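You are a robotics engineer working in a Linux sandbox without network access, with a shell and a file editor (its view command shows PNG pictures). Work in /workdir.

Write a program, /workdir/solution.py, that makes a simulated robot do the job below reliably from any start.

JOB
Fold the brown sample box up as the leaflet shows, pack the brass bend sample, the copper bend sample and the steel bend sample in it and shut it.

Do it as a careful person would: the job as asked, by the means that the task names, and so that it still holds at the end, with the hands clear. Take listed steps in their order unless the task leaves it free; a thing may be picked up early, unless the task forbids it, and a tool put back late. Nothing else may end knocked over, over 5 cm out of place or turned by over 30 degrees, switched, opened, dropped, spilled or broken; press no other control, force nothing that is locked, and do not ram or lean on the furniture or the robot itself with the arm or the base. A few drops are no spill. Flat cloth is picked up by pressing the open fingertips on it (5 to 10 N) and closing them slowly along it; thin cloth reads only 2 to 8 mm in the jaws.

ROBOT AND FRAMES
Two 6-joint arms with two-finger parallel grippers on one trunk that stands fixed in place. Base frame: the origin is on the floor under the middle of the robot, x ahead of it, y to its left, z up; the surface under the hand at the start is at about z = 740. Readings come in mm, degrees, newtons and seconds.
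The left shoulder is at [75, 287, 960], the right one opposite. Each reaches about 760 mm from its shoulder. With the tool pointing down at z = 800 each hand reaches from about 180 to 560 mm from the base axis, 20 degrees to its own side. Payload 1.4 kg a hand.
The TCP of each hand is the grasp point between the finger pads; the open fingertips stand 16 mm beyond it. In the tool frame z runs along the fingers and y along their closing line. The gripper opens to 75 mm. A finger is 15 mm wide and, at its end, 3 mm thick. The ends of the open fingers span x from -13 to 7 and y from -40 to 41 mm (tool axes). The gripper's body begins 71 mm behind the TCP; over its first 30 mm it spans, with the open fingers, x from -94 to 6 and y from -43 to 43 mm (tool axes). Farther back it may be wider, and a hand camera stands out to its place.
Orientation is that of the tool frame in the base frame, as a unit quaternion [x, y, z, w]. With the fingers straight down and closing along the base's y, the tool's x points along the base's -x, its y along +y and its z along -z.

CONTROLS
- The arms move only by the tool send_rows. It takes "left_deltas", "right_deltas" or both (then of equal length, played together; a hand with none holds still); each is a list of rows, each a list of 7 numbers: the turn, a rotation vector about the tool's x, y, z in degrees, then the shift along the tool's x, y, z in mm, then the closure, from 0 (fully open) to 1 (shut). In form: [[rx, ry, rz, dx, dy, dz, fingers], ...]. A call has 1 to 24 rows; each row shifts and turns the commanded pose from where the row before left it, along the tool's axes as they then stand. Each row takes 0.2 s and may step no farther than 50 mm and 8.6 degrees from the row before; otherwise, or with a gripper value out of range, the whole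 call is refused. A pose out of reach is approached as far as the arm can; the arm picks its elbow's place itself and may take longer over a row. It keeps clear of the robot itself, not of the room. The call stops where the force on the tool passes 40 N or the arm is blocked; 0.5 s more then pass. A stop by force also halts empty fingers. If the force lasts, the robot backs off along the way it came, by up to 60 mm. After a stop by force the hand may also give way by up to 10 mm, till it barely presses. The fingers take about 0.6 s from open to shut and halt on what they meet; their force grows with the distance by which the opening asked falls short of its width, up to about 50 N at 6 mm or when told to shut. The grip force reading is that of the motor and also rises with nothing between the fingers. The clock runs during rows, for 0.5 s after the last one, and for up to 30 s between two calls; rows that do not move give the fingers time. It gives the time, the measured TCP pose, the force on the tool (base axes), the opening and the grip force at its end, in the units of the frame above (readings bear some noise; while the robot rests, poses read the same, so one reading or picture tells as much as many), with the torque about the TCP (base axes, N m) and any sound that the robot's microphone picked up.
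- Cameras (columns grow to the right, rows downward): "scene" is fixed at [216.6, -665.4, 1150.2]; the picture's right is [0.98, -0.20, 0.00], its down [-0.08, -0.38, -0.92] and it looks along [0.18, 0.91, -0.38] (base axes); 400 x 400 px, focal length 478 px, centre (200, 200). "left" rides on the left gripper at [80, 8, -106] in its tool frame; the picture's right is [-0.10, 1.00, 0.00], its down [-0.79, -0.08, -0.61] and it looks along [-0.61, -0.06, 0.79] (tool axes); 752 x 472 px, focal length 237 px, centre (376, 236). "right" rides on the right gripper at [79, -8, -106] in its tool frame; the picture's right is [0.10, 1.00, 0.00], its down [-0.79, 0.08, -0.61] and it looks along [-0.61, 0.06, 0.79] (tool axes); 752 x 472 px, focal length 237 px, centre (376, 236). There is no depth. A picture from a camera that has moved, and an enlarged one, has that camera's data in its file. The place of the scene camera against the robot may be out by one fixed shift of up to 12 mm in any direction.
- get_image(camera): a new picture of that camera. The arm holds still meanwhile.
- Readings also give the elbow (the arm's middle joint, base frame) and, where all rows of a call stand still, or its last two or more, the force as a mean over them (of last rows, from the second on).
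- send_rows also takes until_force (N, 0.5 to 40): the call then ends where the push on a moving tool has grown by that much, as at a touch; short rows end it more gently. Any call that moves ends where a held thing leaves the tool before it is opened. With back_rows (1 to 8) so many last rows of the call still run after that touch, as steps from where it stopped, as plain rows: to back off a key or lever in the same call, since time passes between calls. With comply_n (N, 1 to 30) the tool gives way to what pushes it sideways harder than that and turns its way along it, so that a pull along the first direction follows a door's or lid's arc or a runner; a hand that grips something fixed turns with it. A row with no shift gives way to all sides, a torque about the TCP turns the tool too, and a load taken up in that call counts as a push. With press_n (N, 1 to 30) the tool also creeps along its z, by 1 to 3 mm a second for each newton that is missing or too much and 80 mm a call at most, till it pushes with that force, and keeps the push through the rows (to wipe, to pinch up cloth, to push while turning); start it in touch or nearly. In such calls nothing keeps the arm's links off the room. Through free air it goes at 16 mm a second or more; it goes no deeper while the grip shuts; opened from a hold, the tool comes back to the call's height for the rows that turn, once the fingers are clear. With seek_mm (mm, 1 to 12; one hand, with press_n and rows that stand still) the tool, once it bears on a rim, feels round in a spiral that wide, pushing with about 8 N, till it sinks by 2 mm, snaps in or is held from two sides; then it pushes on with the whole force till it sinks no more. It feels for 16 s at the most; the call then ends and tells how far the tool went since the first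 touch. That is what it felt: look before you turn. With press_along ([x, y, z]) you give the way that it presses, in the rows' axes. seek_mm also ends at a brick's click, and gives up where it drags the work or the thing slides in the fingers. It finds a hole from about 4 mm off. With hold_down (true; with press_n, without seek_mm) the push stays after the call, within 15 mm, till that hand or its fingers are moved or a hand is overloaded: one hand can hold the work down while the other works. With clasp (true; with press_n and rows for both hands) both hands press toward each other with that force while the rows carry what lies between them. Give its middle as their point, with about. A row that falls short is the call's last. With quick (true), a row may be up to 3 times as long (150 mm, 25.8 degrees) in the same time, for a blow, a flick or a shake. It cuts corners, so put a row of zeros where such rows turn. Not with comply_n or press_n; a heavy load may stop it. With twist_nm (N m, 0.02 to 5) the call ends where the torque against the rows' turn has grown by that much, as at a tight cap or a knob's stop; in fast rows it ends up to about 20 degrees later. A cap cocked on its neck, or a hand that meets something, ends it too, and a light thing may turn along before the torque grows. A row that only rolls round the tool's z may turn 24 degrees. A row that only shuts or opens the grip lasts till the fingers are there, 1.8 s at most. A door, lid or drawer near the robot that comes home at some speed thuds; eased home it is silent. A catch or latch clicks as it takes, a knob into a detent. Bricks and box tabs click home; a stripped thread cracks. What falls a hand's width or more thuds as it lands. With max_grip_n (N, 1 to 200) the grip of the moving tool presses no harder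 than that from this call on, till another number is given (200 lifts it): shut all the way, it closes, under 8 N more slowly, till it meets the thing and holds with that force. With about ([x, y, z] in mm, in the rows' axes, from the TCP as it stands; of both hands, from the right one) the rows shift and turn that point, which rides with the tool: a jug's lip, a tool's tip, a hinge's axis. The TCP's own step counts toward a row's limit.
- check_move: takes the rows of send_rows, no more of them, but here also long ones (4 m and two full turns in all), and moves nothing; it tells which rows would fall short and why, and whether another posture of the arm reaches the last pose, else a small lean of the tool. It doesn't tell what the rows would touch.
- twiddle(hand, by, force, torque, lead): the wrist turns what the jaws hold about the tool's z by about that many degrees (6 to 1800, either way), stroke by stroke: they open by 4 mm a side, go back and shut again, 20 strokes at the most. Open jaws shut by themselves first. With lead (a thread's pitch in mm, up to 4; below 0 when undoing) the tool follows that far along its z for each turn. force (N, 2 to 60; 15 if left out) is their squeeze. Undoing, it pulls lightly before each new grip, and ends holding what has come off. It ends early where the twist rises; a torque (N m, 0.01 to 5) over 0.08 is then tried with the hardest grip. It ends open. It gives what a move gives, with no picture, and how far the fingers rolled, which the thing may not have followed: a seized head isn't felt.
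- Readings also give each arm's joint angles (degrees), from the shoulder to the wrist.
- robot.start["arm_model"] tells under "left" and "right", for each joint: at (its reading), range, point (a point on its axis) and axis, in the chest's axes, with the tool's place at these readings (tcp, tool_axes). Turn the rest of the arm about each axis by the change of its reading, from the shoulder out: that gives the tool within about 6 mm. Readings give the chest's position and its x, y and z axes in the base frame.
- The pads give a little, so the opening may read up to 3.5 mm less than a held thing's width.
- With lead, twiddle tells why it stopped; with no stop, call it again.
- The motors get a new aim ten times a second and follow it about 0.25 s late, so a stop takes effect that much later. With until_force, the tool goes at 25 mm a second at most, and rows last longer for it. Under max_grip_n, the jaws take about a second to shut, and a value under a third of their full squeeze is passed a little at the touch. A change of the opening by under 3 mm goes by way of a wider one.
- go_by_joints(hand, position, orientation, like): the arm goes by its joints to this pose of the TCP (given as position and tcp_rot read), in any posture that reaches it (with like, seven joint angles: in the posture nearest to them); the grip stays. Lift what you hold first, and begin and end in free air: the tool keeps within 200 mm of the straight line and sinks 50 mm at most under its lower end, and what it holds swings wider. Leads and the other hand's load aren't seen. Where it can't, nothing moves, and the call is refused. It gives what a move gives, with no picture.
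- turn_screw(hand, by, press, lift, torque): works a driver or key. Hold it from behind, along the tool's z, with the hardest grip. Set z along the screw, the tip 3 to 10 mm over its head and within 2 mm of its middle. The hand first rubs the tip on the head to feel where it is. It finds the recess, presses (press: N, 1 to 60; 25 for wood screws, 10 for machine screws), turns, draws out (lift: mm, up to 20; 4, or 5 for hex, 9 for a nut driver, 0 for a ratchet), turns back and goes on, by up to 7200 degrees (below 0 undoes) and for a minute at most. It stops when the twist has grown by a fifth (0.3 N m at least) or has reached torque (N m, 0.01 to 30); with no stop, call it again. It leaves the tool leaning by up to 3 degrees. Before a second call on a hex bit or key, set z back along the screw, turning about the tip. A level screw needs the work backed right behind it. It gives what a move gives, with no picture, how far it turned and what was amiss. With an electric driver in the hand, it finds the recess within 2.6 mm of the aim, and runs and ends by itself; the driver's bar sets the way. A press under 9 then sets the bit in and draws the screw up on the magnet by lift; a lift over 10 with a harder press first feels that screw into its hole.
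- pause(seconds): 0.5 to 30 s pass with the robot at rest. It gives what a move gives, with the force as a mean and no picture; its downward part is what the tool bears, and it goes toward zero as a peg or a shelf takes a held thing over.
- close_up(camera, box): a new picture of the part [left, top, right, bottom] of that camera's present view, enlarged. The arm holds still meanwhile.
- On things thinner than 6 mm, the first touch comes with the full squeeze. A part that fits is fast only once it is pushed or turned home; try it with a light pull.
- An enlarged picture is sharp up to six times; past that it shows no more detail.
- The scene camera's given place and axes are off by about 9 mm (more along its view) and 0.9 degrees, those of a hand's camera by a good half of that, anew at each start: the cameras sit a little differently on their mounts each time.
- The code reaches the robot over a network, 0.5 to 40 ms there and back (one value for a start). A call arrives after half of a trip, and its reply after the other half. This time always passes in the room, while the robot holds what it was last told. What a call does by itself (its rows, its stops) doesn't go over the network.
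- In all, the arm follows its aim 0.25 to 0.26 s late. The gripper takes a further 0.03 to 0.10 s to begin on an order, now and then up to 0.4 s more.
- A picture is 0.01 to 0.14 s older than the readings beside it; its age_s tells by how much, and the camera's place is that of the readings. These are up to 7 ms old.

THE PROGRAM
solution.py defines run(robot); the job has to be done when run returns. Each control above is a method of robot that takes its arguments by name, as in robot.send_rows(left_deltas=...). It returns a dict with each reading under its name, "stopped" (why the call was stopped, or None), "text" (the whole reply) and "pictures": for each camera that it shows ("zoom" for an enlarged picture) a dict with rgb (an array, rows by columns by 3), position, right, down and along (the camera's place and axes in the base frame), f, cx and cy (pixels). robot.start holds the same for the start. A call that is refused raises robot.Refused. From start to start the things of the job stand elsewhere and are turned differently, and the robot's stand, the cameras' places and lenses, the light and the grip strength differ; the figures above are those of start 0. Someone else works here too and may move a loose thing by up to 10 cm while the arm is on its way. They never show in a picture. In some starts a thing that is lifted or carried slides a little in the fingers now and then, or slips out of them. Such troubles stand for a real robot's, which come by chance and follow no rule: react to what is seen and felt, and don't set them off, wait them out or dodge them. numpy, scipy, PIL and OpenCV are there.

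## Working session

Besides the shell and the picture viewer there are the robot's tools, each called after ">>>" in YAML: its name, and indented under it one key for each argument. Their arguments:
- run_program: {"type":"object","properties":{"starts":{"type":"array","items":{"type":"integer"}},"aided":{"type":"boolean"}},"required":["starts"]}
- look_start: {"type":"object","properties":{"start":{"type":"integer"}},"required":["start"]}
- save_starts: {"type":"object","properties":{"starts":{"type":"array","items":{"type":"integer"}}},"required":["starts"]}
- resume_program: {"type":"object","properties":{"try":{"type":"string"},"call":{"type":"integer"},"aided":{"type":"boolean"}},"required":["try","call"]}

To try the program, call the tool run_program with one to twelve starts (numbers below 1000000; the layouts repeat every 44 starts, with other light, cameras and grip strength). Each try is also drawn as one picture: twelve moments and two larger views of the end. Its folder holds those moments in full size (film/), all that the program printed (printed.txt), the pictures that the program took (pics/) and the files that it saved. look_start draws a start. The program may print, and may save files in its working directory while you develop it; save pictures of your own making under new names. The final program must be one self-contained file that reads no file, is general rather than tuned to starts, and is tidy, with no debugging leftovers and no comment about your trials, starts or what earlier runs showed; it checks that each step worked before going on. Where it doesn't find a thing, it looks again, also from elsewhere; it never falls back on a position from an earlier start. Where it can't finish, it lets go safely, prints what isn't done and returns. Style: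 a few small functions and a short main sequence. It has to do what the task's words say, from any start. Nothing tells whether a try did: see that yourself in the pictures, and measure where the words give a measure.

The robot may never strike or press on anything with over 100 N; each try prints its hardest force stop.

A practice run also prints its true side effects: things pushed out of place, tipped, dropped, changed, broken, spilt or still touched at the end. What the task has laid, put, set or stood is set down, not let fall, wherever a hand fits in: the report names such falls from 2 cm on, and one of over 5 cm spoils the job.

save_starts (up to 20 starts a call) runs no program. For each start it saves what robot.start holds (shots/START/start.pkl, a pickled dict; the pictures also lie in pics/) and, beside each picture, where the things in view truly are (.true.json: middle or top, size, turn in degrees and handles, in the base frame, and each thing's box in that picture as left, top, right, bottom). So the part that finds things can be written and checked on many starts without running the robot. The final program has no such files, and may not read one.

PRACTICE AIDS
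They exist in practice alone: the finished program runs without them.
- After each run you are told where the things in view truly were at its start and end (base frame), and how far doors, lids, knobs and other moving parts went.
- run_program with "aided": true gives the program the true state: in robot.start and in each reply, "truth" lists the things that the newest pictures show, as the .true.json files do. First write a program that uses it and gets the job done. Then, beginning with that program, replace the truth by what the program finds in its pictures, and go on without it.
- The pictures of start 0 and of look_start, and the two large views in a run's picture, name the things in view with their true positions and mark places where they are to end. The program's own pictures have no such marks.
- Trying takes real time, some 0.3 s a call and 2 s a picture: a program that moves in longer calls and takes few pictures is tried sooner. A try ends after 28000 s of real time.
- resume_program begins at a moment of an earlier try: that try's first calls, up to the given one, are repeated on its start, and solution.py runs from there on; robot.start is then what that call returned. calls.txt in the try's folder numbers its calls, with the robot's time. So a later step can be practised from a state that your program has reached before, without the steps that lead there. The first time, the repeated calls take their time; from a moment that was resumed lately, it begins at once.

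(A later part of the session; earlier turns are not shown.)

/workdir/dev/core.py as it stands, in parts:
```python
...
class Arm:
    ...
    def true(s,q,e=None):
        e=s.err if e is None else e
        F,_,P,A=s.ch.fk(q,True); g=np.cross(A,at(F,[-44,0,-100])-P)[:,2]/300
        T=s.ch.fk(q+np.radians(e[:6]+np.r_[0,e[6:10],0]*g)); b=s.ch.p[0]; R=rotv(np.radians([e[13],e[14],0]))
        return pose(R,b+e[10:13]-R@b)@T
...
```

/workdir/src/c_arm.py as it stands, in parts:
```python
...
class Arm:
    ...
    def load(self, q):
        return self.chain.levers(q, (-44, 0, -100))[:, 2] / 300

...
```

```bash
cd /workdir && cat src/e_steps.py
```

```text
# ---------------------------------------------------------------- steps

def look(rig, arm, goal=None, ranges=None):
    """Takes a picture, from a new pose if one is given, and fits the estimate to it."""
    if goal is not None:
        rig.go(arm, goal, hold=2)
    picture = rig.picture(arm)
    if arm.gap > 73:
        arm.brightest = np.maximum(arm.brightest, picture.rgb[..., :2].max(2))
    state, cov = rig.state.copy(), rig.cov.copy()
    good, bad = fit_box(rig, arm, picture, ranges)
    if good < 3 * bad + 20:
        fitted = rig.state.copy(), rig.cov
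        rig.state[:], rig.cov = state, cov
        search_box(rig, arm, picture, [np.arange(-120, 121, 8)] * 2, np.arange(-40, 41, 4))
        rig.forget(PLACE, rig.state[PLACE], (15, 15, 5))
        if np.subtract(*fit_box(rig, arm, picture, ranges, (20, 12, 8, 5, 3, 2))) < good - bad + 10:
            rig.state[:], rig.cov = fitted
    return picture


def park(rig, arm):
    way = 1 if arm is rig.left else -1
    rig.go(arm, pose(DOWN, [300, 330 * way, 950]), mm=40)


def find_box(rig):
    picture = Picture(rig.robot.start['pictures']['left'])
    rig.state[PLACE] = (400, 120, 15)
    search_box(rig, rig.left, picture, (np.arange(-200, 201, 16), np.arange(-250, 251, 16)), np.arange(-90, 91, 6))
    for eye in (rig.left, rig.right):
        fit_box(rig, eye, Picture(rig.robot.start['pictures'][eye.name]), reaches=(20, 12, 8, 5, 3, 2))


# place of the fingertips, yaw, roll and pitch
VIEWS = {'left': [((-20, 0, 130), 0, 0, 10), ((-20, 60, 70), -90, 15, 0), ((20, 40, 70), -90, -20, -10),
                  ((0, 230, 70), -80, 0, 0), ((0, 200, 70), 0, -15, 10)],
         'right': [((0, -60, 120), 10, 0, 0), ((-20, -60, 60), 70, -15, 0), ((20, -40, 60), 0, -35, 5),
                   ((20, -110, 60), 0, 15, -10), ((-30, -60, 70), -40, -10, 0)]}


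def calibrate(rig, arm):
    """Learns an arm's errors from pictures of the blank."""
    for place, *turns in VIEWS[arm.name]:
        picture = look(rig, arm, arm.leaned(rig.tool(place, *turns)))
    fit_fingertips(rig, arm, picture)


def drag(rig, arm, target):
    """Slides the blank under two pressed fingertips."""
    grip = arm.leaned(rig.tool((0, 0, CARD), -60))
    rig.go(arm, raised(grip, 35))
    rig.land(arm, grip, (0, 0, -12))
    way = rig.box[:2, :2].T @ (target - rig.state[PLACE])[:2]
    rig.press(arm, np.r_[6 * way / max(np.linalg.norm(way), 20), -12])
    rig.go(arm, box_frame(target) @ inv(rig.box) @ grip, mm=6, degrees=2, hold=2)
    rig.state[PLACE] = target
    rig.loosen(20, 8)
    rig.lift(arm, 30)
    look(rig, arm, arm.leaned(rig.tool((-10, 60, 110), -60)))


# flap: its width, and the tool's yaw for bending it
FLAPS = {'near side': (51.4, -90), 'far side': (51.4, -90), 'near wing': (43.4, -90), 'far wing': (43.4, -90),
         'tuck': (41.6, 0), 'inner wall': (48.5, 0)}


def flap(name):
    """A flap's width, the tool's yaw, a point of the crease, the way out, and which finger is the inner one."""
    width, yaw = FLAPS[name]
    _, hinge, outward, _ = PANELS[name]
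    return width, yaw, vec(*hinge, 0), vec(*outward, 0), -np.sign(np.dot(outward, (-sin(yaw), cos(yaw))))


def look_at_flap(rig, arm, name, limits):
    _, yaw, hinge, outward, _ = flap(name)
    arm.point, arm.opening = TIP, 75
    rig.loosen(4, 2)
    view = hinge + (48 - 20 * outward[0]) * outward + 20 * vec(cos(yaw), sin(yaw), 0) + (0, 0, 85)
    look(rig, arm, rig.tool(view, yaw), {name: limits})


def pinch(rig, arm, name):
    """Gives a flat flap its first bend with one hand.

    The inner fingertip stands on the card inside the crease, the outer finger closes on the flap's edge,
    and the hand rolls about the inner tip. The crease keeps a part of the bend.
    """
    width, yaw, hinge, outward, inner = flap(name)
    start = max(rig.angle(name), 0)
    anchor = hinge - outward * (71.5 - width * cos(start) - 1.5 * sin(start)) + (0, 0, CARD)

    def step(roll, gap, opening):
        point = vec(0, inner * (gap / 2 + 2.5), 16)
        return rig.tool(anchor, yaw, inner * roll, 0, point), dict(point=point, opening=opening)

    roll, most = -2.3 if start < 6 else -1.0, 32 if name == 'inner wall' else 24
    goal, changes = step(roll, 75, 75)
    vars(arm).update(changes)
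    rig.go(arm, raised(goal, 75))
    rig.land(arm, goal, (0, 0, -22))
    rig.press(arm, outward * (2 * outward[0] - 2) + (0, 0, -22), rows=2, hold=0)
    note('pinch', rig, arm, name, 'land')
    rig.play({arm: [step(roll, 72, 63), step(roll, 69, 63)]}, 1, max_grip_n=13)
    note('pinch', rig, arm, name, 'shut')
    gap = arm.gap
    rig.play({arm: [step(r, gap - 2, gap - 6 - 4 * (k // 2)) for k, r in enumerate(np.linspace(roll, most, 7)[1:])]}, max_grip_n=12)
    note('pinch', rig, arm, name, '')
    rig.play({arm: [step(most * t, min(arm.gap + 2 * (1 - t) * (75 - arm.gap), 75), 75) for t in np.linspace(1, 0, 7)[1:]]})
    rig.lift(arm, 20 + width * sin(start + 20))
    look_at_flap(rig, arm, name, (0, start, start + 30))
    note('pinch', rig, arm, name, 'end')


def curl(rig, arm, name, most):
    """Bends a flap further with one hand.

    The inner fingertip stands on the card inside the crease, the outer finger closes on the flap's edge,
    and the hand rolls about the inner tip. The crease keeps about half of the bend.
    """
    width, yaw, hinge, outward, inner = flap(name)
    start = max(rig.angle(name), 0)
    edge = width * cos(start) + 1.5 * sin(start)
    inset = min((71.5 if start < 10 else 68) - edge, 54)

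    def step(roll, gap, squeeze=0):
        point = vec(0, inner * (gap / 2 + 2.5), 16)
        return rig.tool(hinge - outward * inset + (0, 0, CARD), yaw, inner * roll, 0, point), dict(point=point, opening=min(gap - squeeze, 75))

    level, steepest = -2.3 if start < 6 else -1.0, 26
    goal, changes = step(level, 75)
    vars(arm).update(changes)
    rig.go(arm, raised(goal, 75))
    rig.land(arm, goal, (0, 0, -22))
    rig.press(arm, outward * (2.5 * outward[0] - 1.5) + (0, 0, -22), rows=2, hold=0)
    note('pinch', rig, arm, name, 'land')
    touch = inset + edge - 2.5
    rig.play({arm: [step(level, gap, 6) for gap in np.linspace(75, touch, 4)[1:]]}, max_grip_n=13)
    note('pinch', rig, arm, name, 'shut')
    way = []
    for roll in np.linspace(level, steepest, 7)[1:]:
        rise = min(width * sin(start) + inset * sin(roll), width)
        way.append((roll, math.sqrt(width ** 2 - rise ** 2) + inset * cos(roll) - 1))
    rig.play({arm: [step(*place, 7) for place in way]}, max_grip_n=12)
    note('pinch', rig, arm, name, '')
    if rise > 0.7 * width:
        rig.play({arm: [step(steepest, gap, 4) for gap in np.linspace(arm.gap, inset * cos(steepest), 6)[1:]]})
        note('pinch', rig, arm, name, '')
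    way = [(steepest, arm.gap)]
    if start > 42:
        radius = inset * sin(steepest) + 1.5
        for angle in np.linspace(90 + steepest, most, 9)[1:]:
            across, up = inset + radius * cos(angle) + 1.5 * sin(angle), radius * sin(angle) - 1.5 * cos(angle) - 1.5
            way.append((math.degrees(math.atan2(up, across)), math.hypot(across, up) - 2.5))
        for part in (way[1:5], way[5:]):
            rig.play({arm: [step(*place, 2) for place in part]}, 1, max_grip_n=15)
            note('pinch', rig, arm, name, '')
    back = way[::-2] + [(steepest, gap) for gap in np.linspace(way[0][1], 75, 4)[1:]]
    rig.play({arm: [step(*place, -6) for place in back]})
    rig.lift(arm, 65)
    look_at_flap(rig, arm, name, (0, start + 10, 100))
    note('pinch', rig, arm, name, 'end')


def hold(rig, arm, place):
    """Presses the card down with the shut fingers, leaning away from the other hand."""
    arm.opening, arm.point = 0, TIP
    goal = rig.tool((*place, CARD), 0, 30 if arm is rig.left else -30, -5)
    rig.go(arm, raised(goal, 85), max_grip_n=20)
    rig.land(arm, goal, (0, 0, -16))


def release(rig, arm):
    rig.lift(arm, 85)
    arm.opening = 75


def sweep(rig, arm, holder, name):
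    """Folds a flap that has its first bend far over, with the flat face of the outer finger."""
    width, yaw, hinge, outward, inner = flap(name)
    start = rig.angle(name)
    arm.opening, arm.point = 75, vec(0, -inner * 37.5, 16)

    def step(angle, share=1.0, away=0.0):
        if angle < 90:
            out = width * cos(angle) + 1.5 * sin(angle)
            up = max(1, 1.5 + width * sin(angle) - np.interp(angle, [12, 40, 90], [11, 16, 11]))
            force = -outward * np.interp(angle, [40, 70, 90], [8.5, 6, 5.6]) + (0, 0, np.interp(angle, [12, 25, 35], [0, 1.2, 0]))
        else:
            out, up = (width - 10.4) * cos(angle) + 1.5 * sin(angle), 1.5 + (width - 10.4) * sin(angle) - 1.5 * cos(angle)
            force = 5.6 * (-outward * sin(angle) + (0, 0, cos(angle)))
        place = hinge + outward * (out + away) + (0, 0, up) + (0, 25 if 'side' in name else 7 * abs(outward[0]), 0)
        return rig.tool(place, yaw, -3 * inner, -15 * abs(outward[0]), arm.point), dict(push=rig.box[:3, :3] @ force * share)

    goal = step(start, away=9)[0]
    rig.go(arm, raised(goal, 70))
    rig.go(arm, raised(goal, 12), mm=15, hold=1)
    rig.go(arm, goal, mm=4, hold=1)
    rig.settle(arm, 1.5)
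    touch = [step(start, share, 9 * max(1 - 2 * share, 0)) for share in np.linspace(0, 1, 7)[1:]]
    rig.play({arm: touch, holder: rig.ramp(holder, [holder.goal] * 6, (5.5 + 1.5 * outward[0]) * outward + (0, 0, -16))})
    rig.play({arm: [step(angle) for angle in np.linspace(start, 65, 11)[1:]]}, 1)
    rep(rig, arm, 'half')
    rig.loosen(10, 4)
    look(rig, arm, ranges={name: (0, 65, 95)})
    print('  seen', rig.angle(name), rig.state[PLACE])
    reached = rig.angle(name)
    if reached > 40:
        most = 145 if 'side' in name else 182
        over = [step(angle) for angle in np.linspace(reached, most, 15)[1:]]
        rig.play({arm: over, holder: rig.ramp(holder, [holder.goal] * 14, (3.5 + 1.5 * outward[0]) * outward + (0, 0, -16))}, 1)
        reached = most
    rep(rig, arm, 'over')
    back = [step(angle, max(0, 1 - (reached - angle) / 45), 0.08 * (reached - angle)) for angle in np.linspace(reached, 0.4 * reached, 11)[1:]]
    rig.play({arm: back, holder: rig.ramp(holder, [holder.goal] * 10, (0, 0, -16))})
    rig.lift(arm, 55)


def fold_ear(rig, arm, name, most):
    """Leads an ear round its upright crease with the shut fingertips, which touch it near its free end only."""
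    k, (side, (u, v), _, _) = NAMES.index(name), PANELS[name]
    arm.opening, arm.point = 0, TIP

    def step(angle, force):
        angles = rig.state[ANGLES]
        angles[k], angles[NAMES.index(side)] = angle, min(rig.angle(side) + 10, 90)
        T = folded(angles)[k]
        place = at(T, (np.sign(u) * 102, v - 47, -5))
        if v > 0:
            goal = rig.tool(at(T, (np.sign(u) * 109, v + 47, -6)), -90, 0, -30)
        elif u < 0:
            goal = rig.tool(place, 80, np.interp(angle, [0, 140], [22, -8]), -36)
        else:
            goal = rig.tool(place, 0, -45, np.interp(angle, [0, 140], [8, -28]))
        return goal, dict(push=rig.box[:3, :3] @ T[:3, 2] * force)

    start = rig.angle(name) - 25
    goal = step(start, 0)[0]
    rig.go(arm, raised(goal, 65), max_grip_n=20)
    rig.go(arm, goal, mm=12)
    rig.play({arm: [step(angle, 2) for angle in np.linspace(start, most, 21)[1:]]}, 1)
    rep(rig, arm, 'ear')
    rig.play({arm: [step(angle, 0) for angle in np.linspace(most, 45, 9)[1:]]})
    rig.lift(arm, 60)


def on_arc(centre, radius, angle, force, dip=0):
    """Where a fingertip stands behind a panel that swings up toward the lid, and how it pushes."""
    way = vec(0, sin(angle), cos(angle))
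    return vec(0, centre[0] - radius * cos(angle), centre[1] + radius * sin(angle)) - 1.5 * way, force * vec(0, sin(angle + dip), cos(angle + dip))


def scoop_front(rig, arm):
    """Slips a fingertip under the slightly raised front edge and bends the front wall half up."""
    arm.opening, arm.point = 75, vec(0, -37.5, 16)

    def step(place, force, roll=-55):
        return rig.tool(place, 0, roll, 0, arm.point), dict(push=rig.box[:3, :3] @ force)

    goal = step((0, -205, 2), np.zeros(3))[0]
    rig.go(arm, raised(goal, 70))
    height = 3.2 + rig.feel(arm, goal)
    rep(rig, arm, 'felt')
    rig.go(arm, step((0, -203, height), np.zeros(3))[0], mm=3, hold=2)
    rig.settle(arm, 0.7, 3)
    rep(rig, arm, 'front')
    rig.play({arm: [step((0, v, height), np.zeros(3), -55) for v in np.linspace(-203, -184, 6)[1:]]}, 1)
    rep(rig, arm, 'under')
    for part in np.split(np.linspace(0, 72, 13)[1:], 2):
        rig.play({arm: [step(*on_arc((-84.2, height + 1.5), 99 - angle / 8, angle, min(2.5, angle / 5)), -55 + angle / 4) for angle in part]})
        rep(rig, arm, 'up')
    rig.play({arm: [step(*on_arc((-84.2, 3), 90 + max(0, 50 - angle), angle, 0), -55 + angle / 4) for angle in np.linspace(72, 15, 8)[1:]]})
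    rig.lift(arm, 70)


def straddle(rig, arm, name):
    """Holds the base down with the inner fingertip while the outer finger waits outside a side."""
    _, yaw, _, outward, inner = flap(name)
    arm.opening, arm.point = 52, vec(6, inner * 27.2, 16)
    goal = rig.tool(70 * outward + (0, 45 + 20 * outward[0], CARD), yaw, 2 * inner, -26, arm.point)
    rig.go(arm, raised(goal, 75), hold=1)
    rig.land(arm, goal, (0, 0, -15))


def regrip(rig, arm, opening, hold=0, **options):
    """Changes the opening while the inner fingertip stays where it is."""
    path = []
    for gap in np.linspace(arm.opening, opening, 8)[1:]:
        point = vec(6, np.sign(arm.point[1]) * (gap / 2 + 1.2), 16)
        path.append((pose(arm.goal[:3, :3], at(arm.goal, arm.point - point)), dict(point=point, opening=gap)))
    rig.play({arm: path}, hold, **options)


def front_step(rig, place, force, roll, gap):
    point = vec(0, gap / 2 + 1.2, 16)
    return rig.tool(place - vec(15, 0, 0), 0, roll, -10, point), dict(point=point, opening=gap, push=rig.box[:3, :3] @ force)


def raise_front(rig, arm):
    """Pushes the front wall up against the ears and leads the inner wall over them until it is nearly level."""
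    start = max(rig.angle('front wall') - 4, 4)
    goal, changes = front_step(rig, *on_arc((-84.2, 1.5), 122, start, 0), -43, 0)
    vars(arm).update(changes)
    rig.go(arm, raised(goal, 60), max_grip_n=30)
    rig.go(arm, goal, mm=12)
    under = [front_step(rig, *on_arc((-84.2, 1.5), radius, start, 0), -43, 0) for radius in (110, 98, 88, 88)]
    up = [front_step(rig, *on_arc((-84.2, 1.5), 87, start + (88 - start) * t, min(2.5, 12 * t), 35), -43, min(54, 100 * t))
          for t in np.linspace(0, 1, 13)[1:]]
    rig.play({arm: under + up})
    rep(rig, arm, 'up')


def level_front(rig, arm):
    for part in np.split(np.linspace(0, 1, 13)[1:], 3):
        rig.play({arm: [front_step(rig, *on_arc((-84.2, 52.4), 38, 100 + 72 * t, min(6.5, 2.5 + 16 * t), 15), -43, 54) for t in part]})
        rep(rig, arm, 'over')


def lock_front(rig, arm):
    """Pinches the inner wall down against the front wall until its tabs snap into their slots."""
    path = []
    for angle in np.linspace(172, 270, 13)[1:]:
        place, force = on_arc((-77.3, 52.4), 31, angle, 8)
        _, across, up = place - (0, -86, 22)
        path.append(front_step(rig, place, force * (0, 0, 1), -math.degrees(math.atan2(up, across)), math.hypot(across, up) - 1.2))
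    rig.play({arm: path}, max_grip_n=30)
    rep(rig, arm, 'down')
    arm.opening = 0
    rig.play({arm: [arm.goal] * 3}, max_grip_n=200)
    rep(rig, arm, 'shut')
    for _ in range(3):
        if arm.gap < 12:
            return
        rock(rig, arm, -16)
        rock(rig, arm, 16)


def rock(rig, arm, roll):
    rig.go(arm, arm.goal @ pose(rot(x=roll), TIP - rot(x=roll) @ TIP), degrees=4, hold=1)
    rep(rig, arm, 'rock')


def set_opening(rig, arm, opening, **options):
    arm.opening = opening
    rig.play({arm: [arm.goal] * 4}, **options)


def grip_front(rig, arm):
    """Holds the tray by its front wall."""
    arm.opening, arm.point = 35, TIP
    goal = rig.tool((-15, -80.7, 27), 0, 0, -10)
    rig.go(arm, raised(goal, 50))
    rig.go(arm, goal, mm=12, hold=1)
    rig.settle(arm)
    set_opening(rig, arm, 0, max_grip_n=30)
    rig.press(arm, (0, 0, -6))


def let_go(rig, arm, height=60):
    rig.press(arm, np.zeros(3), hold=0)
    set_opening(rig, arm, 30)
    rig.lift(arm, height)


def move_tray(rig, arm, target):
    rig.press(arm, (0, 0, -2))
    rig.go(arm, box_frame(target) @ inv(rig.box) @ arm.goal, mm=10, degrees=2, hold=2)
    rig.state[PLACE] = target
    rig.loosen(6, 4)


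def lift_lid(rig, arm):
    """Lifts the lid by its upright tuck, so that it stays far enough off the table to get a finger under it."""
    def step(angle, tuck):
        angles = np.zeros(len(NAMES))
        angles[[NAMES.index(name) for name in ('back wall', 'lid', 'tuck')]] = angle, min(angle, 7), tuck
        return rig.tool(at(folded(angles)[-1], (0, 293.4 + 20, 1.5)), 0, 90 - tuck - angle - min(angle, 7), -10)

    arm.opening, arm.point = 35, TIP
    rig.go(arm, raised(step(0, 90), 50))
    rig.go(arm, step(0, 90), mm=12, hold=1)
    set_opening(rig, arm, 0, max_grip_n=20)
    rig.play({arm: [step(65 * t, 90 - 60 * t) for t in np.linspace(0, 1, 17)[1:]]})
    rep(rig, arm, 'lifted')
    rig.play({arm: [step(65 - 38 * t, 30 + 68 * t) for t in np.linspace(0, 1, 11)[1:]]})
    rep(rig, arm, 'lowered')
    set_opening(rig, arm, 40)
    rig.go(arm, arm.goal @ pose(np.eye(3), (0, 0, -50)), mm=15)
    rep(rig, arm, 'free')


def lid_step(rig, angle, reach=138, force=0):
    """The pose of a fingertip behind the lid, which has turned by this much in all."""
    centre, radius = ((84.2, 1.5), reach + 51) if angle < 90 else ((84.2, 52.4), reach)
    way = vec(0, -sin(angle), cos(angle))
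    place = vec(0, centre[0] + radius * cos(angle), centre[1] + radius * sin(angle)) - 4 * way
    return rig.tool(place, 0, np.interp(angle, [40, 90, 150], [52, 35, 20]), -15), dict(push=rig.box[:3, :3] @ way * force)


def shut_lid(rig, arm, holder):
    arm.opening, arm.point = 0, TIP
    start = rig.angle('back wall') - 8
    rig.go(arm, raised(lid_step(rig, start, 185)[0], 70))
    rig.go(arm, lid_step(rig, start, 185)[0], mm=15)
    rig.play({arm: [lid_step(rig, start, reach) for reach in (170, 155, 138)] + [lid_step(rig, angle) for angle in np.linspace(start, 90, 13)[1:]]})
    rep(rig, arm, 'up')
    for part in np.split(np.linspace(90, 180, 21)[1:], 5):
        rig.play({arm: [lid_step(rig, angle, 138, 2) for angle in part]})
        rep(rig, arm, 'over')
        if holder.opening == 0:
            let_go(rig, holder)
            holder.opening = 75
            rig.go(holder, rig.tool((0, -200, 50), 0, -25, -10))
        rig.picture(holder)
    rig.press(arm, (0, 0, -15))
    rep(rig, arm, 'pressed')
    rig.lift(arm, 60)
    rep(rig, arm, 'free')
```

```bash
cd /workdir && cat dev/hooks.py dev/x6.py dev/x7.py dev/x8.py dev/mk2 dev/mock2.py dev/pm.py dev/lg2.py dev/reach2.py; ls runs | tail -10
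```

```text
# ================================================================ development only
import pickle, time
np.set_printoptions(precision=1, suppress=True, linewidth=220)
TRUE = {'near': 'left', 'far': 'right'}
def true_name(n): return 'brown sample box ' + {'tuck': 'lid flap', 'near wing': 'left lid wing', 'far wing': 'right lid wing'}.get(n, ' '.join(TRUE.get(w, w) for w in n.split()))
class Spy:
    def __init__(s, robot):
        s.r, s.start, s.Refused, s.calls, s.log, s.rig, s.last, s.truth = robot, robot.start, robot.Refused, 0, [], None, robot.start, {}
        s.truth.update({t['name']: t for t in robot.start.get('truth') or []})
    def __getattr__(s, n):
        def call(**k):
            r = getattr(s.r, n)(**k); s.calls += 1
            if n == 'check_move': return r
            s.truth.update({t['name']: t for t in r.get('truth') or []})
            e = dict(kind=n, call=s.calls, state=s.rig.state.copy(), opt={a: b for a, b in k.items() if 'deltas' not in a}, true={a: s.truth[true_name(a)]['now'] for a in NAMES[1:] if true_name(a) in s.truth}, tbox=s.truth.get('brown sample box'))
            if n in ('get_image', 'close_up'):
                p = dict(list(r['pictures'].values())[0]); p['rgb'] = cv2.imencode('.jpg', p['rgb'], [cv2.IMWRITE_JPEG_QUALITY, 96, cv2.IMWRITE_JPEG_SAMPLING_FACTOR, 0x111111])[1]; e['pic'] = p; e['cov'] = s.rig.cov.astype(np.float32)
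            else:
                s.last = r
                odd = [l[:110] for l in r['text'].split('\n') if re.search('click|thud|sound|hear|stopped in|reach', l)]
                if odd: print('!!', r['clock'], *odd)
            e['r'] = {a: v for a, v in s.last.items() if a not in ('pictures', 'text', 'truth', 'arm_model')}
            e['arms'] = {h.name: dict(goal=h.goal, point=h.point, push=h.push, ordered=h.ordered, opening=h.opening) for h in (s.rig.left, s.rig.right)}
            s.log.append(e); return r
        return call
    def now(s, n): return s.truth.get(true_name(n), {}).get('now', np.nan)
def ab(n): return ''.join(w[0] for w in n.split()).upper() + ('g' if 'wing' in n else '')
SHOWN = {}
def angles(rig, least=1.5):
    new = {n: rig.robot.now(n) for n in NAMES[1:] if abs(rig.robot.now(n) - SHOWN.get(n, 0)) > least}; SHOWN.update(new)
    return ' '.join('%s=%.0f' % (ab(n), a) for n, a in new.items())
LINE = []
def note(what, rig, arm, name, tag):
    z = (inv(rig.box) @ arm.pose)[:3, 2]
    if tag == 'land': LINE[:] = ['%.0f %s %.0f' % (rig.robot.last['clock'], name, rig.robot.now(name))]
    elif tag == 'end':
        print(*LINE, '-> %.0f (seen %.0f)' % (rig.robot.now(name), rig.angle(name)), rig.state[PLACE].round().astype(int))
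    else: LINE.append('g%.0f/%.0fN:%.0f' % (arm.gap, arm.grip, rig.robot.now(name)))
_fit_box = fit_box
def fit_box(rig, eye, picture, *a, **k):
    before = (inv(rig.box) @ eye.pose)[:3, 3] if hasattr(eye, 'pose') else 0
    r = _fit_box(rig, eye, picture, *a, **k)
    if hasattr(eye, 'pose') and (VERBOSE or r[0] < 3 * r[1] + 20): print('  look', eye.name, r, (inv(rig.box) @ eye.pose)[:3, 3] - before, rig.state[PLACE])
    return r
VERBOSE = False
def ckpt(rig, name):
    spy = rig.robot; rig.robot = None; pickle.dump((rig, spy.calls, spy.truth), open(name + '.ck', 'wb')) if False else None
    d = {k: (v if k not in ('left', 'right', 'scene') else None) for k, v in vars(rig).items()}
    arms = {h.name: {k: v for k, v in vars(h).items() if k not in ('chain', 'state')} for h in (rig.left, rig.right)}
    start = {k: v for k, v in (rig.first if hasattr(rig, 'first') else spy.start).items()}
    d.pop('first', None); pickle.dump((d, arms, spy.calls, spy.truth, start), open(name + '.ck', 'wb')); rig.robot = spy; print('CKPT', name, spy.calls)
def begin(robot, path=None):
    spy = Spy(robot)
    if path:
        d, arms, spy.calls, spy.truth, start = pickle.load(open('/workdir/runs/' + path + '.ck', 'rb')); spy.start = start
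    rig = Rig(spy); spy.rig = rig; rig.first = spy.start
    if path:
        rig.state[:] = d.pop('state'); vars(rig).update({k: v for k, v in d.items() if v is not None})
        for h in (rig.left, rig.right): vars(h).update(arms[h.name])
    return rig
def guarded(rig, f):
    import traceback
    try: f(rig)
    except (Trouble, AssertionError) as e: print('TROUBLE', rig.robot.last['clock'], e, traceback.format_exc().split('\n')[3::2][-6:-2] and [l.strip().split(', ', 1)[-1] for l in traceback.format_exc().split('\n') if l.strip().startswith('File')][1:4])
    finally: pickle.dump(dict(log=rig.robot.log, start=rig.first), open('log.pkl', 'wb'))
def rep(rig, arm, tag=''):
    print('%.0f' % rig.robot.last['clock'], tag, arm.name[0], '%.0f,%.0f,%.0f' % tuple(rig.where(arm)), 'F%.0f,%.0f,%.0f' % tuple(-(np.array(rig.robot.last[arm.name + '_ft_force']) @ rig.box[:3, :3])), 'g%.0f/%.0f' % (arm.gap, arm.grip), angles(rig))
def peek(rig, half=150, c=(0, 0, 30)):
    p = rig.scene.picture; X = at(inv(p.given) @ rig.box, c); x = p.pixels(X); k = half * p.f / X[2]
    rig.picture(rig.scene, [int(np.clip(v, 0, 400)) for v in (x[0] - k, x[1] - k, x[0] + k, x[1] + k)])
def job(rig):
    L, R = rig.left, rig.right
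    park(rig, R); release(rig, L)
    straddle(rig, L, 'near side')
    rig.loosen(3, 2)
    look(rig, R, rig.tool((-30, -150, 100), 0, -10, -10), {'front wall': (5, 30, 50)}); print(rig.state[PLACE])
    raise_front(rig, R)
    regrip(rig, L, 6, 3, max_grip_n=10); rep(rig, L, 'stood'); ckpt(rig, 'stood')
    level_front(rig, R); rig.picture(L); ckpt(rig, 'level')
    regrip(rig, L, 52); rig.lift(L, 75); rep(rig, L, 'off'); rig.picture(L)
    straddle(rig, L, 'far side'); regrip(rig, L, 6, 3, max_grip_n=10); rep(rig, L, 'stood'); rig.picture(L); ckpt(rig, 'both')
    lock_front(rig, R); park(rig, R); regrip(rig, L, 52); rig.lift(L, 75); rep(rig, L, 'off'); park(rig, L); peek(rig)
    ckpt(rig, 'rolled')
def run(robot): guarded(begin(robot, '053_start13/scooped'), job)
import re
def ask(robot, paths):
    call = {}
    for arm, poses in paths.items():
        T, rows = arm.reading, []
        for G in poses:
            S = inv(T) @ G; rows.append(np.r_[np.degrees(logr(S[:3, :3])), S[:3, 3], 1.0].tolist()); T = G
        call[arm.name + '_deltas'] = rows
    return robot.check_move(**call)['text']
def run(robot):
    rig = Rig(robot); L, R = rig.left, rig.right
    park(rig, L); park(rig, R); rig.state[PLACE] = 0; rng = np.random.default_rng(0); out = []
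    t0 = time.time()
    for n in range(160):
        arm = (L, R)[n % 2]; s = 1 if arm is L else -1
        yaw = rng.choice([0, 0, -90 * s]); roll = rng.uniform(-25, 25) if yaw else s * rng.uniform(0, 50); pitch = rng.uniform(-40, 5)
        y, z = rng.uniform(-100, 150) + (120 if arm is L else 0), rng.uniform(-60, 80)
        P = [rig.tool((400, y, 120), yaw, roll, pitch)] + [rig.tool((x, y, z), yaw, roll, pitch) for x in np.linspace(380, 160, 23)]
        out.append((arm.name, P, ask(robot, {arm: P})))
    print(time.time() - t0); pickle.dump(out, open('body.pkl', 'wb')); out = []
    for arm in (L, R): arm.opening = 0
    rig.play({L: [L.goal] * 4, R: [R.goal] * 4})
    for n in range(300):
        def ori(s):
            yaw = rng.choice([0, 0, -90 * s]); return (yaw, rng.uniform(-20, 20), rng.uniform(-35, 10)) if yaw else (0, s * rng.uniform(-10, 45), rng.uniform(-30, 5))
        a, b = ori(1), ori(-1); x, z = 400 + rng.uniform(-90, 50), 40 + rng.uniform(-40, 60)
        PR = [rig.tool((390, 10, 40), *b)] * 24
        PL = [rig.tool((x, 330, z), *a)] + [rig.tool((x, y, z), *a) for y in np.linspace(250, -14, 23)]
        out.append((PL, PR[0], ask(robot, {L: PL, R: PR})))
    print(time.time() - t0); pickle.dump(out, open('arms.pkl', 'wb'))
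def job(rig):
    L, R = rig.left, rig.right
    for n in ('far wing',):
        look_at_flap(rig, L, n, (0, 15, 40))
        for k in range(4):
            curl(rig, L, n, 182)
            if rig.robot.now(n) > 85: break
        assert rig.robot.now(n) > 85
    park(rig, L); rig.loosen(4, 2); look(rig, R, rig.tool((-20, -110, 100), 0, -10, -10)); grip_front(rig, R); move_tray(rig, R, vec(390, 20, 0)); rig.press(R, (0, 0, -6)); ckpt(rig, 'flaps')
    look(rig, L, rig.tool((-30, 250, 110), 0, 0, 0)); print(rig.state[PLACE])
    lift_lid(rig, L); L.opening = 75; look(rig, L, rig.tool((-60, 230, 200), 0, 0, 10), {'back wall': (10, 25, 45)}); print(rig.angle('back wall')); ckpt(rig, 'lifted')
    shut_lid(rig, L, R); park(rig, L); peek(rig); rig.robot.pause(seconds=5); peek(rig)
def run(robot): guarded(begin(robot, '061_start13/flaps'), job)
cd /workdir; cat src/[a-y]_*.py dev/hooks.py dev/$1.py > solution.py; python3 -m py_compile solution.py; [ -n "$2" ] && python3 dev/mock2.py $2 | cut -c1-200 | head -${3:-15}
import sys,pickle,json,numpy as np,os
os.chdir('/tmp')
G={}; exec(open('/workdir/solution.py').read(),G); globals().update({k:v for k,v in G.items() if not k.startswith('__')})
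s=sys.argv[1]; st=pickle.load(open(f'/workdir/shots/{s}/start.pkl','rb'))
SPH=np.load('/workdir/dev/spheres.npy'); WORST={}
def watch(m):
    import traceback
    fn='>'.join([f.name for f in traceback.extract_stack() if f.name not in('<module>','run','guarded','job','call','send','play','go','send_rows','watch','land','press','lift')])
    a=at(m.T['left'],SPH[:,:3]); b=at(m.T['right'],SPH[:,:3]*(1,-1,1))
    vals={'arms':(np.linalg.norm(a[:,None]-b,axis=2)-SPH[:,3][:,None]-SPH[:,3]).min()}
    for h,sg in(('left',1),('right',-1)):
        c=at(m.T[h],(80,8*sg,-106)); t=at(m.T[h],[(0,y*(m.r[h+'_finger_gap']/2+3),16) for y in(1,-1)])
        vals['body '+h]=min(max(c[0]-197,c[2]-872),max(t[:,0].min()-175,t[:,2].min()-855))
        q=np.array(m.r[h+'_joint angles'])[JOINTS]; lim=np.degrees(m.ch[h].limits); g=np.minimum(q-lim[:,0],lim[:,1]-q); g[2]=min(g[2],167-q[2]); vals['J%d '%(g.argmin()+1)+h]=g.min()*3
    for k,v in vals.items():
        if v<20: WORST[fn+' '+k]=min(WORST.get(fn+' '+k,99),round(v/(3 if k[0]=='J' else 1)))
class M:
    Refused=Exception
    def __init__(s): s.start=st; s.r={k:(v if k!='text' else '') for k,v in st.items() if k in('stopped','clock','text') or k.startswith(('left_','right_'))}; s.ch={h:Chain(st['arm_model'][h],vec(0,0,960)) for h in('left','right')}; s.T={h:pose(Rotation.from_quat(st[h+'_tcp_rot']).as_matrix(),st[h+'_position']) for h in s.ch}
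    def check_move(s,**k): return dict(text='ok')
    def send_rows(s,**k):
        for n in range(max(len(v) for a,v in k.items() if 'deltas' in a)):
          watch(s)
          for h in s.ch:
            for row in k.get(h+'_deltas',[])[n:n+1]:
                s.T[h]=s.T[h]@pose(rotv(np.radians(row[:3])),row[3:6]); a=np.array(s.r[h+'_joint angles'],float)
                q,e=s.ch[h].inverse(s.T[h],np.radians(a[JOINTS])); a[JOINTS]=np.degrees(q); s.r[h+'_joint angles']=a
                s.r[h+'_position']=s.T[h][:3,3]; s.r[h+'_tcp_rot']=Rotation.from_matrix(s.T[h][:3,:3]).as_quat(); s.r[h+'_finger_gap']=75*(1-row[6]); s.r[h+'_gripper_force']=5
        s.r['clock']+=.5+.2*max(len(v) for n,v in k.items() if 'deltas' in n); return dict(s.r)
    def pause(s,seconds): return dict(s.r)
def look(rig,arm,goal=None,ranges=None):
    if goal is not None: rig.go(arm,goal,hold=2)
    for n,(a,m,b) in (ranges or {}).items(): rig.expect(n,max(m,15),1)
G['look']=look
for n in('fit_fingertips','peek'): G[n]=lambda *a,**k:None
Rig.picture=Rig.settle=lambda *a,**k:None
G['rep']=G['note']=lambda *a,**k:None
_begin=G['begin']
def begin(robot,*a):
    rig=_begin(robot,*a)
    for h in(rig.left,rig.right):
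        m.T[h.name]=h.ordered.copy(); q=np.zeros(7); q[JOINTS]=np.degrees(h.q); m.r[h.name+'_joint angles']=q; m.ch[h.name]=h.chain
        m.r[h.name+'_position']=h.reading[:3,3]; m.r[h.name+'_tcp_rot']=Rotation.from_matrix(h.reading[:3,:3]).as_quat(); m.r[h.name+'_finger_gap']=h.gap
    return rig
G['begin']=begin
m=M(); run(m); print('time',m.r['clock']); [print(k,v) for k,v in WORST.items()]
# usage: pm.py RUN [indices] [cols] [overlay]  -> /tmp/m.png
import sys,glob,pickle
for f in sorted(glob.glob('/workdir/src/[a-d]_*.py')): exec(open(f).read())
sys.path.insert(0,'/workdir/dev'); from mont import mont
def load(tag):
    d=sorted(glob.glob('/workdir/runs/'+('' if tag=='-' else tag)+'*'))[-1]
    D=pickle.load(open(d+'/log.pkl','rb')); return D['start'],D['log']
def pic(e):
    p=dict(e['pic']); p['rgb']=cv2.imdecode(p['rgb'],1); return p
def restore(start,e):
    class Rb: pass
    Rb.start=start; rig=Rig(Rb); rig.state[:]=e['state']
    if 'cov' in e: rig.cov=e['cov'].astype(float)
    for h in(rig.left,rig.right): h.take(e['r'])
    return rig
def overlay(rig,eye,P,im,k=2):
    im=cv2.resize(im,None,fx=k,fy=k,interpolation=cv2.INTER_CUBIC)
    poses=seen_from(eye,rig.state)@folded(rig.state[ANGLES])
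    for T,pn in zip(poses,PANELS.values()):
        X=at(T,np.c_[np.array(pn[3],float),np.full(len(pn[3]),1.5)])
        if (X[:,2]>10).all(): cv2.polylines(im,[np.round((P.pixels(X)+.5)*k*8).astype(np.int32)],True,(255,0,255),1,cv2.LINE_AA,3)
    return im
if __name__=='__main__':
    start,L=load(sys.argv[1]); I=[i for i,e in enumerate(L) if 'pic' in e]; a=sys.argv[2:]
    N=list(range(len(I)))
    if a and a[0]: N=[N[i] for i in eval('np.r_['+a[0]+']') if -len(N)<=i<len(N)]
    cols=int(a[1]) if len(a)>1 else 3; ims=[]
    for n in N:
        e=L[I[n]]; p=pic(e); im=p['rgb']
        if len(a)>2 and e['opt']['camera']!='scene':
            nx=dict(e); nx['state']=L[min(I[n]+1,len(L)-1)]['state']; rig=restore(start,nx); im=overlay(rig,getattr(rig,e['opt']['camera']),Picture(p),im)
        ims.append(im)
    mont(ims,cols=cols,w=1500//cols,labels=['%d %s %.0f'%(n,L[I[n]]['opt']['camera'],L[I[n]]['r']['clock']) for n in N])
# usage: lg2.py RUN arm t0 t1 : tips (box frame), roll, force per call
import sys
exec(open('/workdir/dev/pm.py').read().split("if __name__")[0])
start,L=load(sys.argv[1]); t0,t1=map(float,sys.argv[3:5])
for i,e in enumerate(L):
    if t0<=e['r']['clock']<=t1 and e['kind']=='send_rows':
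        rig=restore(start,e); h=getattr(rig,sys.argv[2]); a=e['arms'][h.name]; B=inv(rig.box)
        T=B@h.pose; G=B@a['goal']; f=lambda v:','.join('%.0f'%x for x in v)
        tips=[f(at(T,(0,s*(h.gap/2+1.2),16))) for s in(1,-1)]
        print('%.1f'%e['r']['clock'],'tips',*tips,'roll %.0f/%.0f'%(np.degrees(np.arcsin(T[2,1])),np.degrees(np.arcsin(G[2,1]))),'err',f(at(T,a['point'])-at(G,a['point'])),'F',f(-np.array(e['r'][h.name+'_ft_force'])@rig.box[:3,:3]),'push',f(a['push']@rig.box[:3,:3]),'g%.0f/%.0f/%.0fN'%(h.gap,a['opening'],h.grip),'off%.0f'%np.linalg.norm(h.reading[:3,3]-L[min(i+1,len(L)-1)]['arms'][h.name]['ordered'][:3,3]),{k[:9]:round(v) for k,v in e['true'].items() if any(w in k for w in sys.argv[5:])})
import pickle,sys,glob
for f in sorted(glob.glob('/workdir/src/[a-y]_*.py')): exec(open(f).read())
class Rb: start=pickle.load(open('/workdir/shots/13/start.pkl','rb'))
rig=Rig(Rb); L,R=rig.left,rig.right
def margin(h,T):
    best=(-99,'x')
    for q6 in(0,-90,90):
        q,e=h.chain.inverse(T,np.radians([0,40,90,40,90,q6])); q,e=h.chain.inverse(T,q)
        m=np.degrees(np.minimum(q-h.chain.limits[:,0],h.chain.limits[:,1]-q)); m[2]=min(m[2],167-np.degrees(q[2]))
        best=max(best,(m.min() if e<1 else -e,str(m.argmin()+1)))
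    return best
def study(items,xs=(360,395,430),ys=(100,175,250),yaw=0):
    for name,h,*a in items:
        out=[]
        for x in xs:
            for y in ys: rig.state[PLACE]=(x,y,yaw); m,j=margin(h,rig.tool(*a)); out.append('%4.0f:%s'%(m,j))
            out.append('|')
        print('%-16s'%name,h.name[0],' '.join(out))
054_start13
055_start13
056_start13
057_start13
058_start13
059_start13
060_start13
061_start13
062_start13
063_start13
```

```bash
cd /workdir
ls runs/063_start13 runs/063_start13/film | head -50; cat runs/063_start13/printed.txt; python3 - <<'E'
import json
d=json.load(open('/workdir/shots/13/pics/000_left.true.json')) if False else None
import glob
f=glob.glob('/workdir/shots/13/pics/*scene.true.json')[0]
d=json.load(open(f))
for t in d['things']: print({k:v for k,v in t.items() if k not in('box',)})
E
```

```text
runs/063_start13:
calls.txt
film
film.png
flaps.ck
lifted.ck
log.pkl
pics
printed.txt
solution.py

runs/063_start13/film:
00_775s.png
01_775s.png
02_817s.png
03_817s.png
04_817s.png
05_860s.png
06_860s.png
07_907s.png
08_907s.png
09_907s.png
10_941s.png
11_941s.png
788 far wing 24 g61/7N:26 g50/2N:67 g36/11N:55 -> 31 (seen 33) [343 -17   9]
808 far wing 31 g62/5N:36 g42/0N:89 g24/0N:112 -> 56 (seen 57) [343 -17   9]
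826 far wing 56 g61/2N:61 g35/2N:123 g36/0N:115 g24/2N:136 g20/8N:93 -> 71 (seen 72) [333 -21  10]
851 far wing 71 g60/0N:76 g40/0N:133 g44/0N:122 g32/1N:144 g25/3N:172 -> 94 (seen 102) [331 -20  10]
CKPT flaps 1099
[387.   16.4   0.9]
900 lifted l -0,156,215 F2,-2,2 g2/23 NS=89 FS=89 NFE=90 FFE=90 NBE=90 FBE=90 FW=90 WT=81 IW=100 L=12 NWg=91 FWg=93 T=32
902 lowered l -2,249,129 F-0,-1,-2 g2/22 L=4 T=98
905 free l -8,216,163 F3,-2,-0 g40/0 L=-1 T=84
15.016358418160525
CKPT lifted 1119
916 up l -3,88,190 F4,-0,-0 g0/0 L=10
917 over l -6,42,182 F4,-2,1 g0/0 L=19
924 over l -6,4,162 F3,-2,1 g0/0 BW=77 L=10
926 over l -9,-23,130 F3,-4,0 g0/0 BW=83
927 over l -5,-43,99 F1,-1,-4 g0/0 BW=81 L=12
928 over l -7,-44,48 F-1,-0,-1 g0/0 BW=84
930 pressed l -14,-24,22 F-1,0,-3 g0/0 BW=76 L=17
933 free l 1,-48,111 F-0,-1,2 g0/0 BW=66 L=8
{'name': 'brown sample box', 'centre': [410.0, 108.0, 742.0], 'size': [158.0, 168.0, 3.0], 'yaw': -9.0, 'tilt': 0, 'foot_top_z': [740.0, 743.0]}
{'name': 'brass bend sample', 'centre': [328.0, -221.0, 749.0], 'size': [50.0, 32.0, 19.0], 'yaw': 119.0, 'tilt': 0, 'foot_top_z': [740.0, 759.0]}
{'name': 'brown sample box inside', 'top': [411.0, 110.0, 743.0], 'size': [131.0, 131.0], 'yaw': -9.0}
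{'name': 'copper bend sample', 'centre': [410.0, -242.0, 749.0], 'size': [50.0, 50.0, 19.0], 'yaw': 131.0, 'tilt': 0, 'foot_top_z': [740.0, 759.0]}
{'name': 'steel bend sample', 'centre': [470.0, -155.0, 749.0], 'size': [50.0, 36.0, 19.0], 'yaw': -16.0, 'tilt': 0, 'foot_top_z': [740.0, 759.0]}
{'name': 'brown sample box left front ear', 'centre': [289.0, 16.0, 742.0], 'handles': [[296.0, -8.0, 741.0]], 'moves': 'turns', 'axis': [-0.99, 0.16, 0.0], 'pivot': [293.0, 45.0, 742.0], 'now': 0.0, 'shut_open': [90.0, 0.0]}
{'name': 'brown sample box left side', 'centre': [307.0, 125.0, 742.0], 'moves': 'turns', 'axis': [0.16, 0.99, 0.0], 'pivot': [332.0, 121.0, 742.0], 'now': -0.0, 'shut_open': [90.0, 0.0]}
{'name': 'brown sample box front wall', 'centre': [393.0, 0.0, 742.0], 'moves': 'turns', 'axis': [-0.99, 0.16, 0.0], 'pivot': [397.0, 25.0, 742.0], 'now': 0.0, 'shut_open': [90.0, 0.0]}
{'name': 'brown sample box wall top', 'centre': [388.0, -29.0, 742.0], 'moves': 'turns', 'axis': [-0.99, 0.16, 0.0], 'pivot': [389.0, -25.0, 742.0], 'now': 0.0, 'shut_open': [90.0, 0.0]}
{'name': 'brown sample box inner wall', 'centre': [383.0, -57.0, 742.0], 'handles': [[381.0, -74.0, 741.0]], 'moves': 'turns', 'axis': [-0.99, 0.16, 0.0], 'pivot': [387.0, -32.0, 742.0], 'now': 0.0, 'shut_open': [90.0, 0.0]}
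{'name': 'brown sample box left back ear', 'centre': [325.0, 233.0, 742.0], 'handles': [[339.0, 253.0, 742.0]], 'moves': 'turns', 'axis': [0.99, -0.16, 0.0], 'pivot': [320.0, 205.0, 742.0], 'now': -0.0, 'shut_open': [90.0, 0.0]}
{'name': 'brown sample box back wall', 'centre': [428.0, 216.0, 742.0], 'moves': 'turns', 'axis': [0.99, -0.16, 0.0], 'pivot': [424.0, 191.0, 742.0], 'now': -0.1, 'shut_open': [90.0, 0.0]}
{'name': 'brown sample box right front ear', 'centre': [496.0, -17.0, 742.0], 'handles': [[488.0, -39.0, 741.0]], 'moves': 'turns', 'axis': [-0.99, 0.16, 0.0], 'pivot': [501.0, 11.0, 742.0], 'now': 0.0, 'shut_open': [90.0, 0.0]}
{'name': 'brown sample box right side', 'centre': [514.0, 91.0, 742.0], 'moves': 'turns', 'axis': [-0.16, -0.99, 0.0], 'pivot': [488.0, 95.0, 742.0], 'now': -0.0, 'shut_open': [90.0, 0.0]}
{'name': 'brown sample box left lid wing', 'centre': [353.0, 338.0, 741.0], 'handles': [[339.0, 352.0, 741.0]], 'moves': 'turns', 'axis': [0.16, 0.99, 0.0], 'pivot': [372.0, 332.0, 741.0], 'now': 0.0, 'shut_open': [90.0, 0.0]}
{'name': 'brown sample box right back ear', 'centre': [531.0, 199.0, 742.0], 'handles': [[531.0, 221.0, 742.0]], 'moves': 'turns', 'axis': [0.99, -0.16, 0.0], 'pivot': [527.0, 171.0, 742.0], 'now': -0.0, 'shut_open': [90.0, 0.0]}
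```

```bash
cd /workdir && ls pics start0/pics runs/00[1-5]*/ | head -60
```

```text
pics:

runs/002_start0/:
calls.txt
film
film.png
pics
printed.txt
solution.py

runs/003_start11/:
calls.txt
film
film.png
pics
printed.txt
solution.py

runs/004_start13/:
calls.txt
film
film.png
pics
printed.txt
solution.py

runs/005_start13/:
calls.txt
film
film.png
log.pkl
pics
printed.txt
solution.py

start0/pics:
000_left.json
000_left.png
000_right.json
000_right.png
000_scene.json
000_scene.png
```

View /workdir/runs/063_start13/film.png

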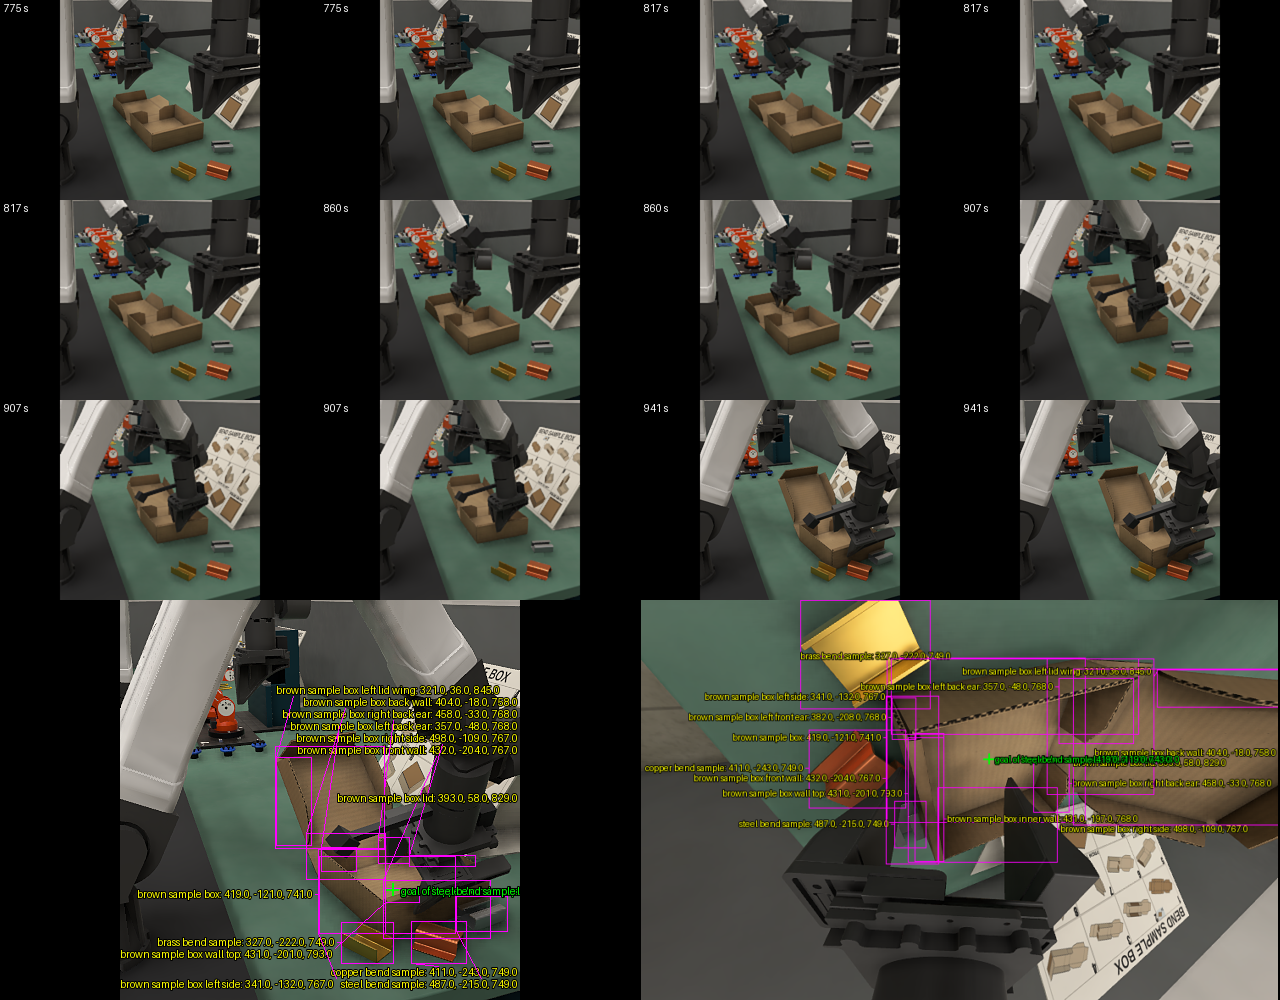

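```bash
cd /workdir && ls runs/002_start0/pics runs/003_start11/pics runs/004_start13/pics | head -40; python3 dev/pm.py 063 "-9:0" 3; ls /tmp/*.png | head -30
```

```text
runs/002_start0/pics:
000_left.json
000_left.png
000_right.json
000_right.png
000_scene.json
000_scene.png
001_zoom.json
001_zoom.png
002_zoom.json
002_zoom.png
003_zoom.json
003_zoom.png
004_zoom.json
004_zoom.png
005_zoom.json
005_zoom.png
006_zoom.json
006_zoom.png

runs/003_start11/pics:
000_left.json
000_left.png
000_right.json
000_right.png
000_scene.json
000_scene.png
001_zoom.json
001_zoom.png
002_zoom.json
002_zoom.png
003_zoom.json
003_zoom.png
004_zoom.json
004_zoom.png
005_zoom.json
005_zoom.png
006_zoom.json
006_zoom.png

/tmp/leaf.png
/tmp/lefts.png
/tmp/m.png
/tmp/m2.png
/tmp/scenes.png
```

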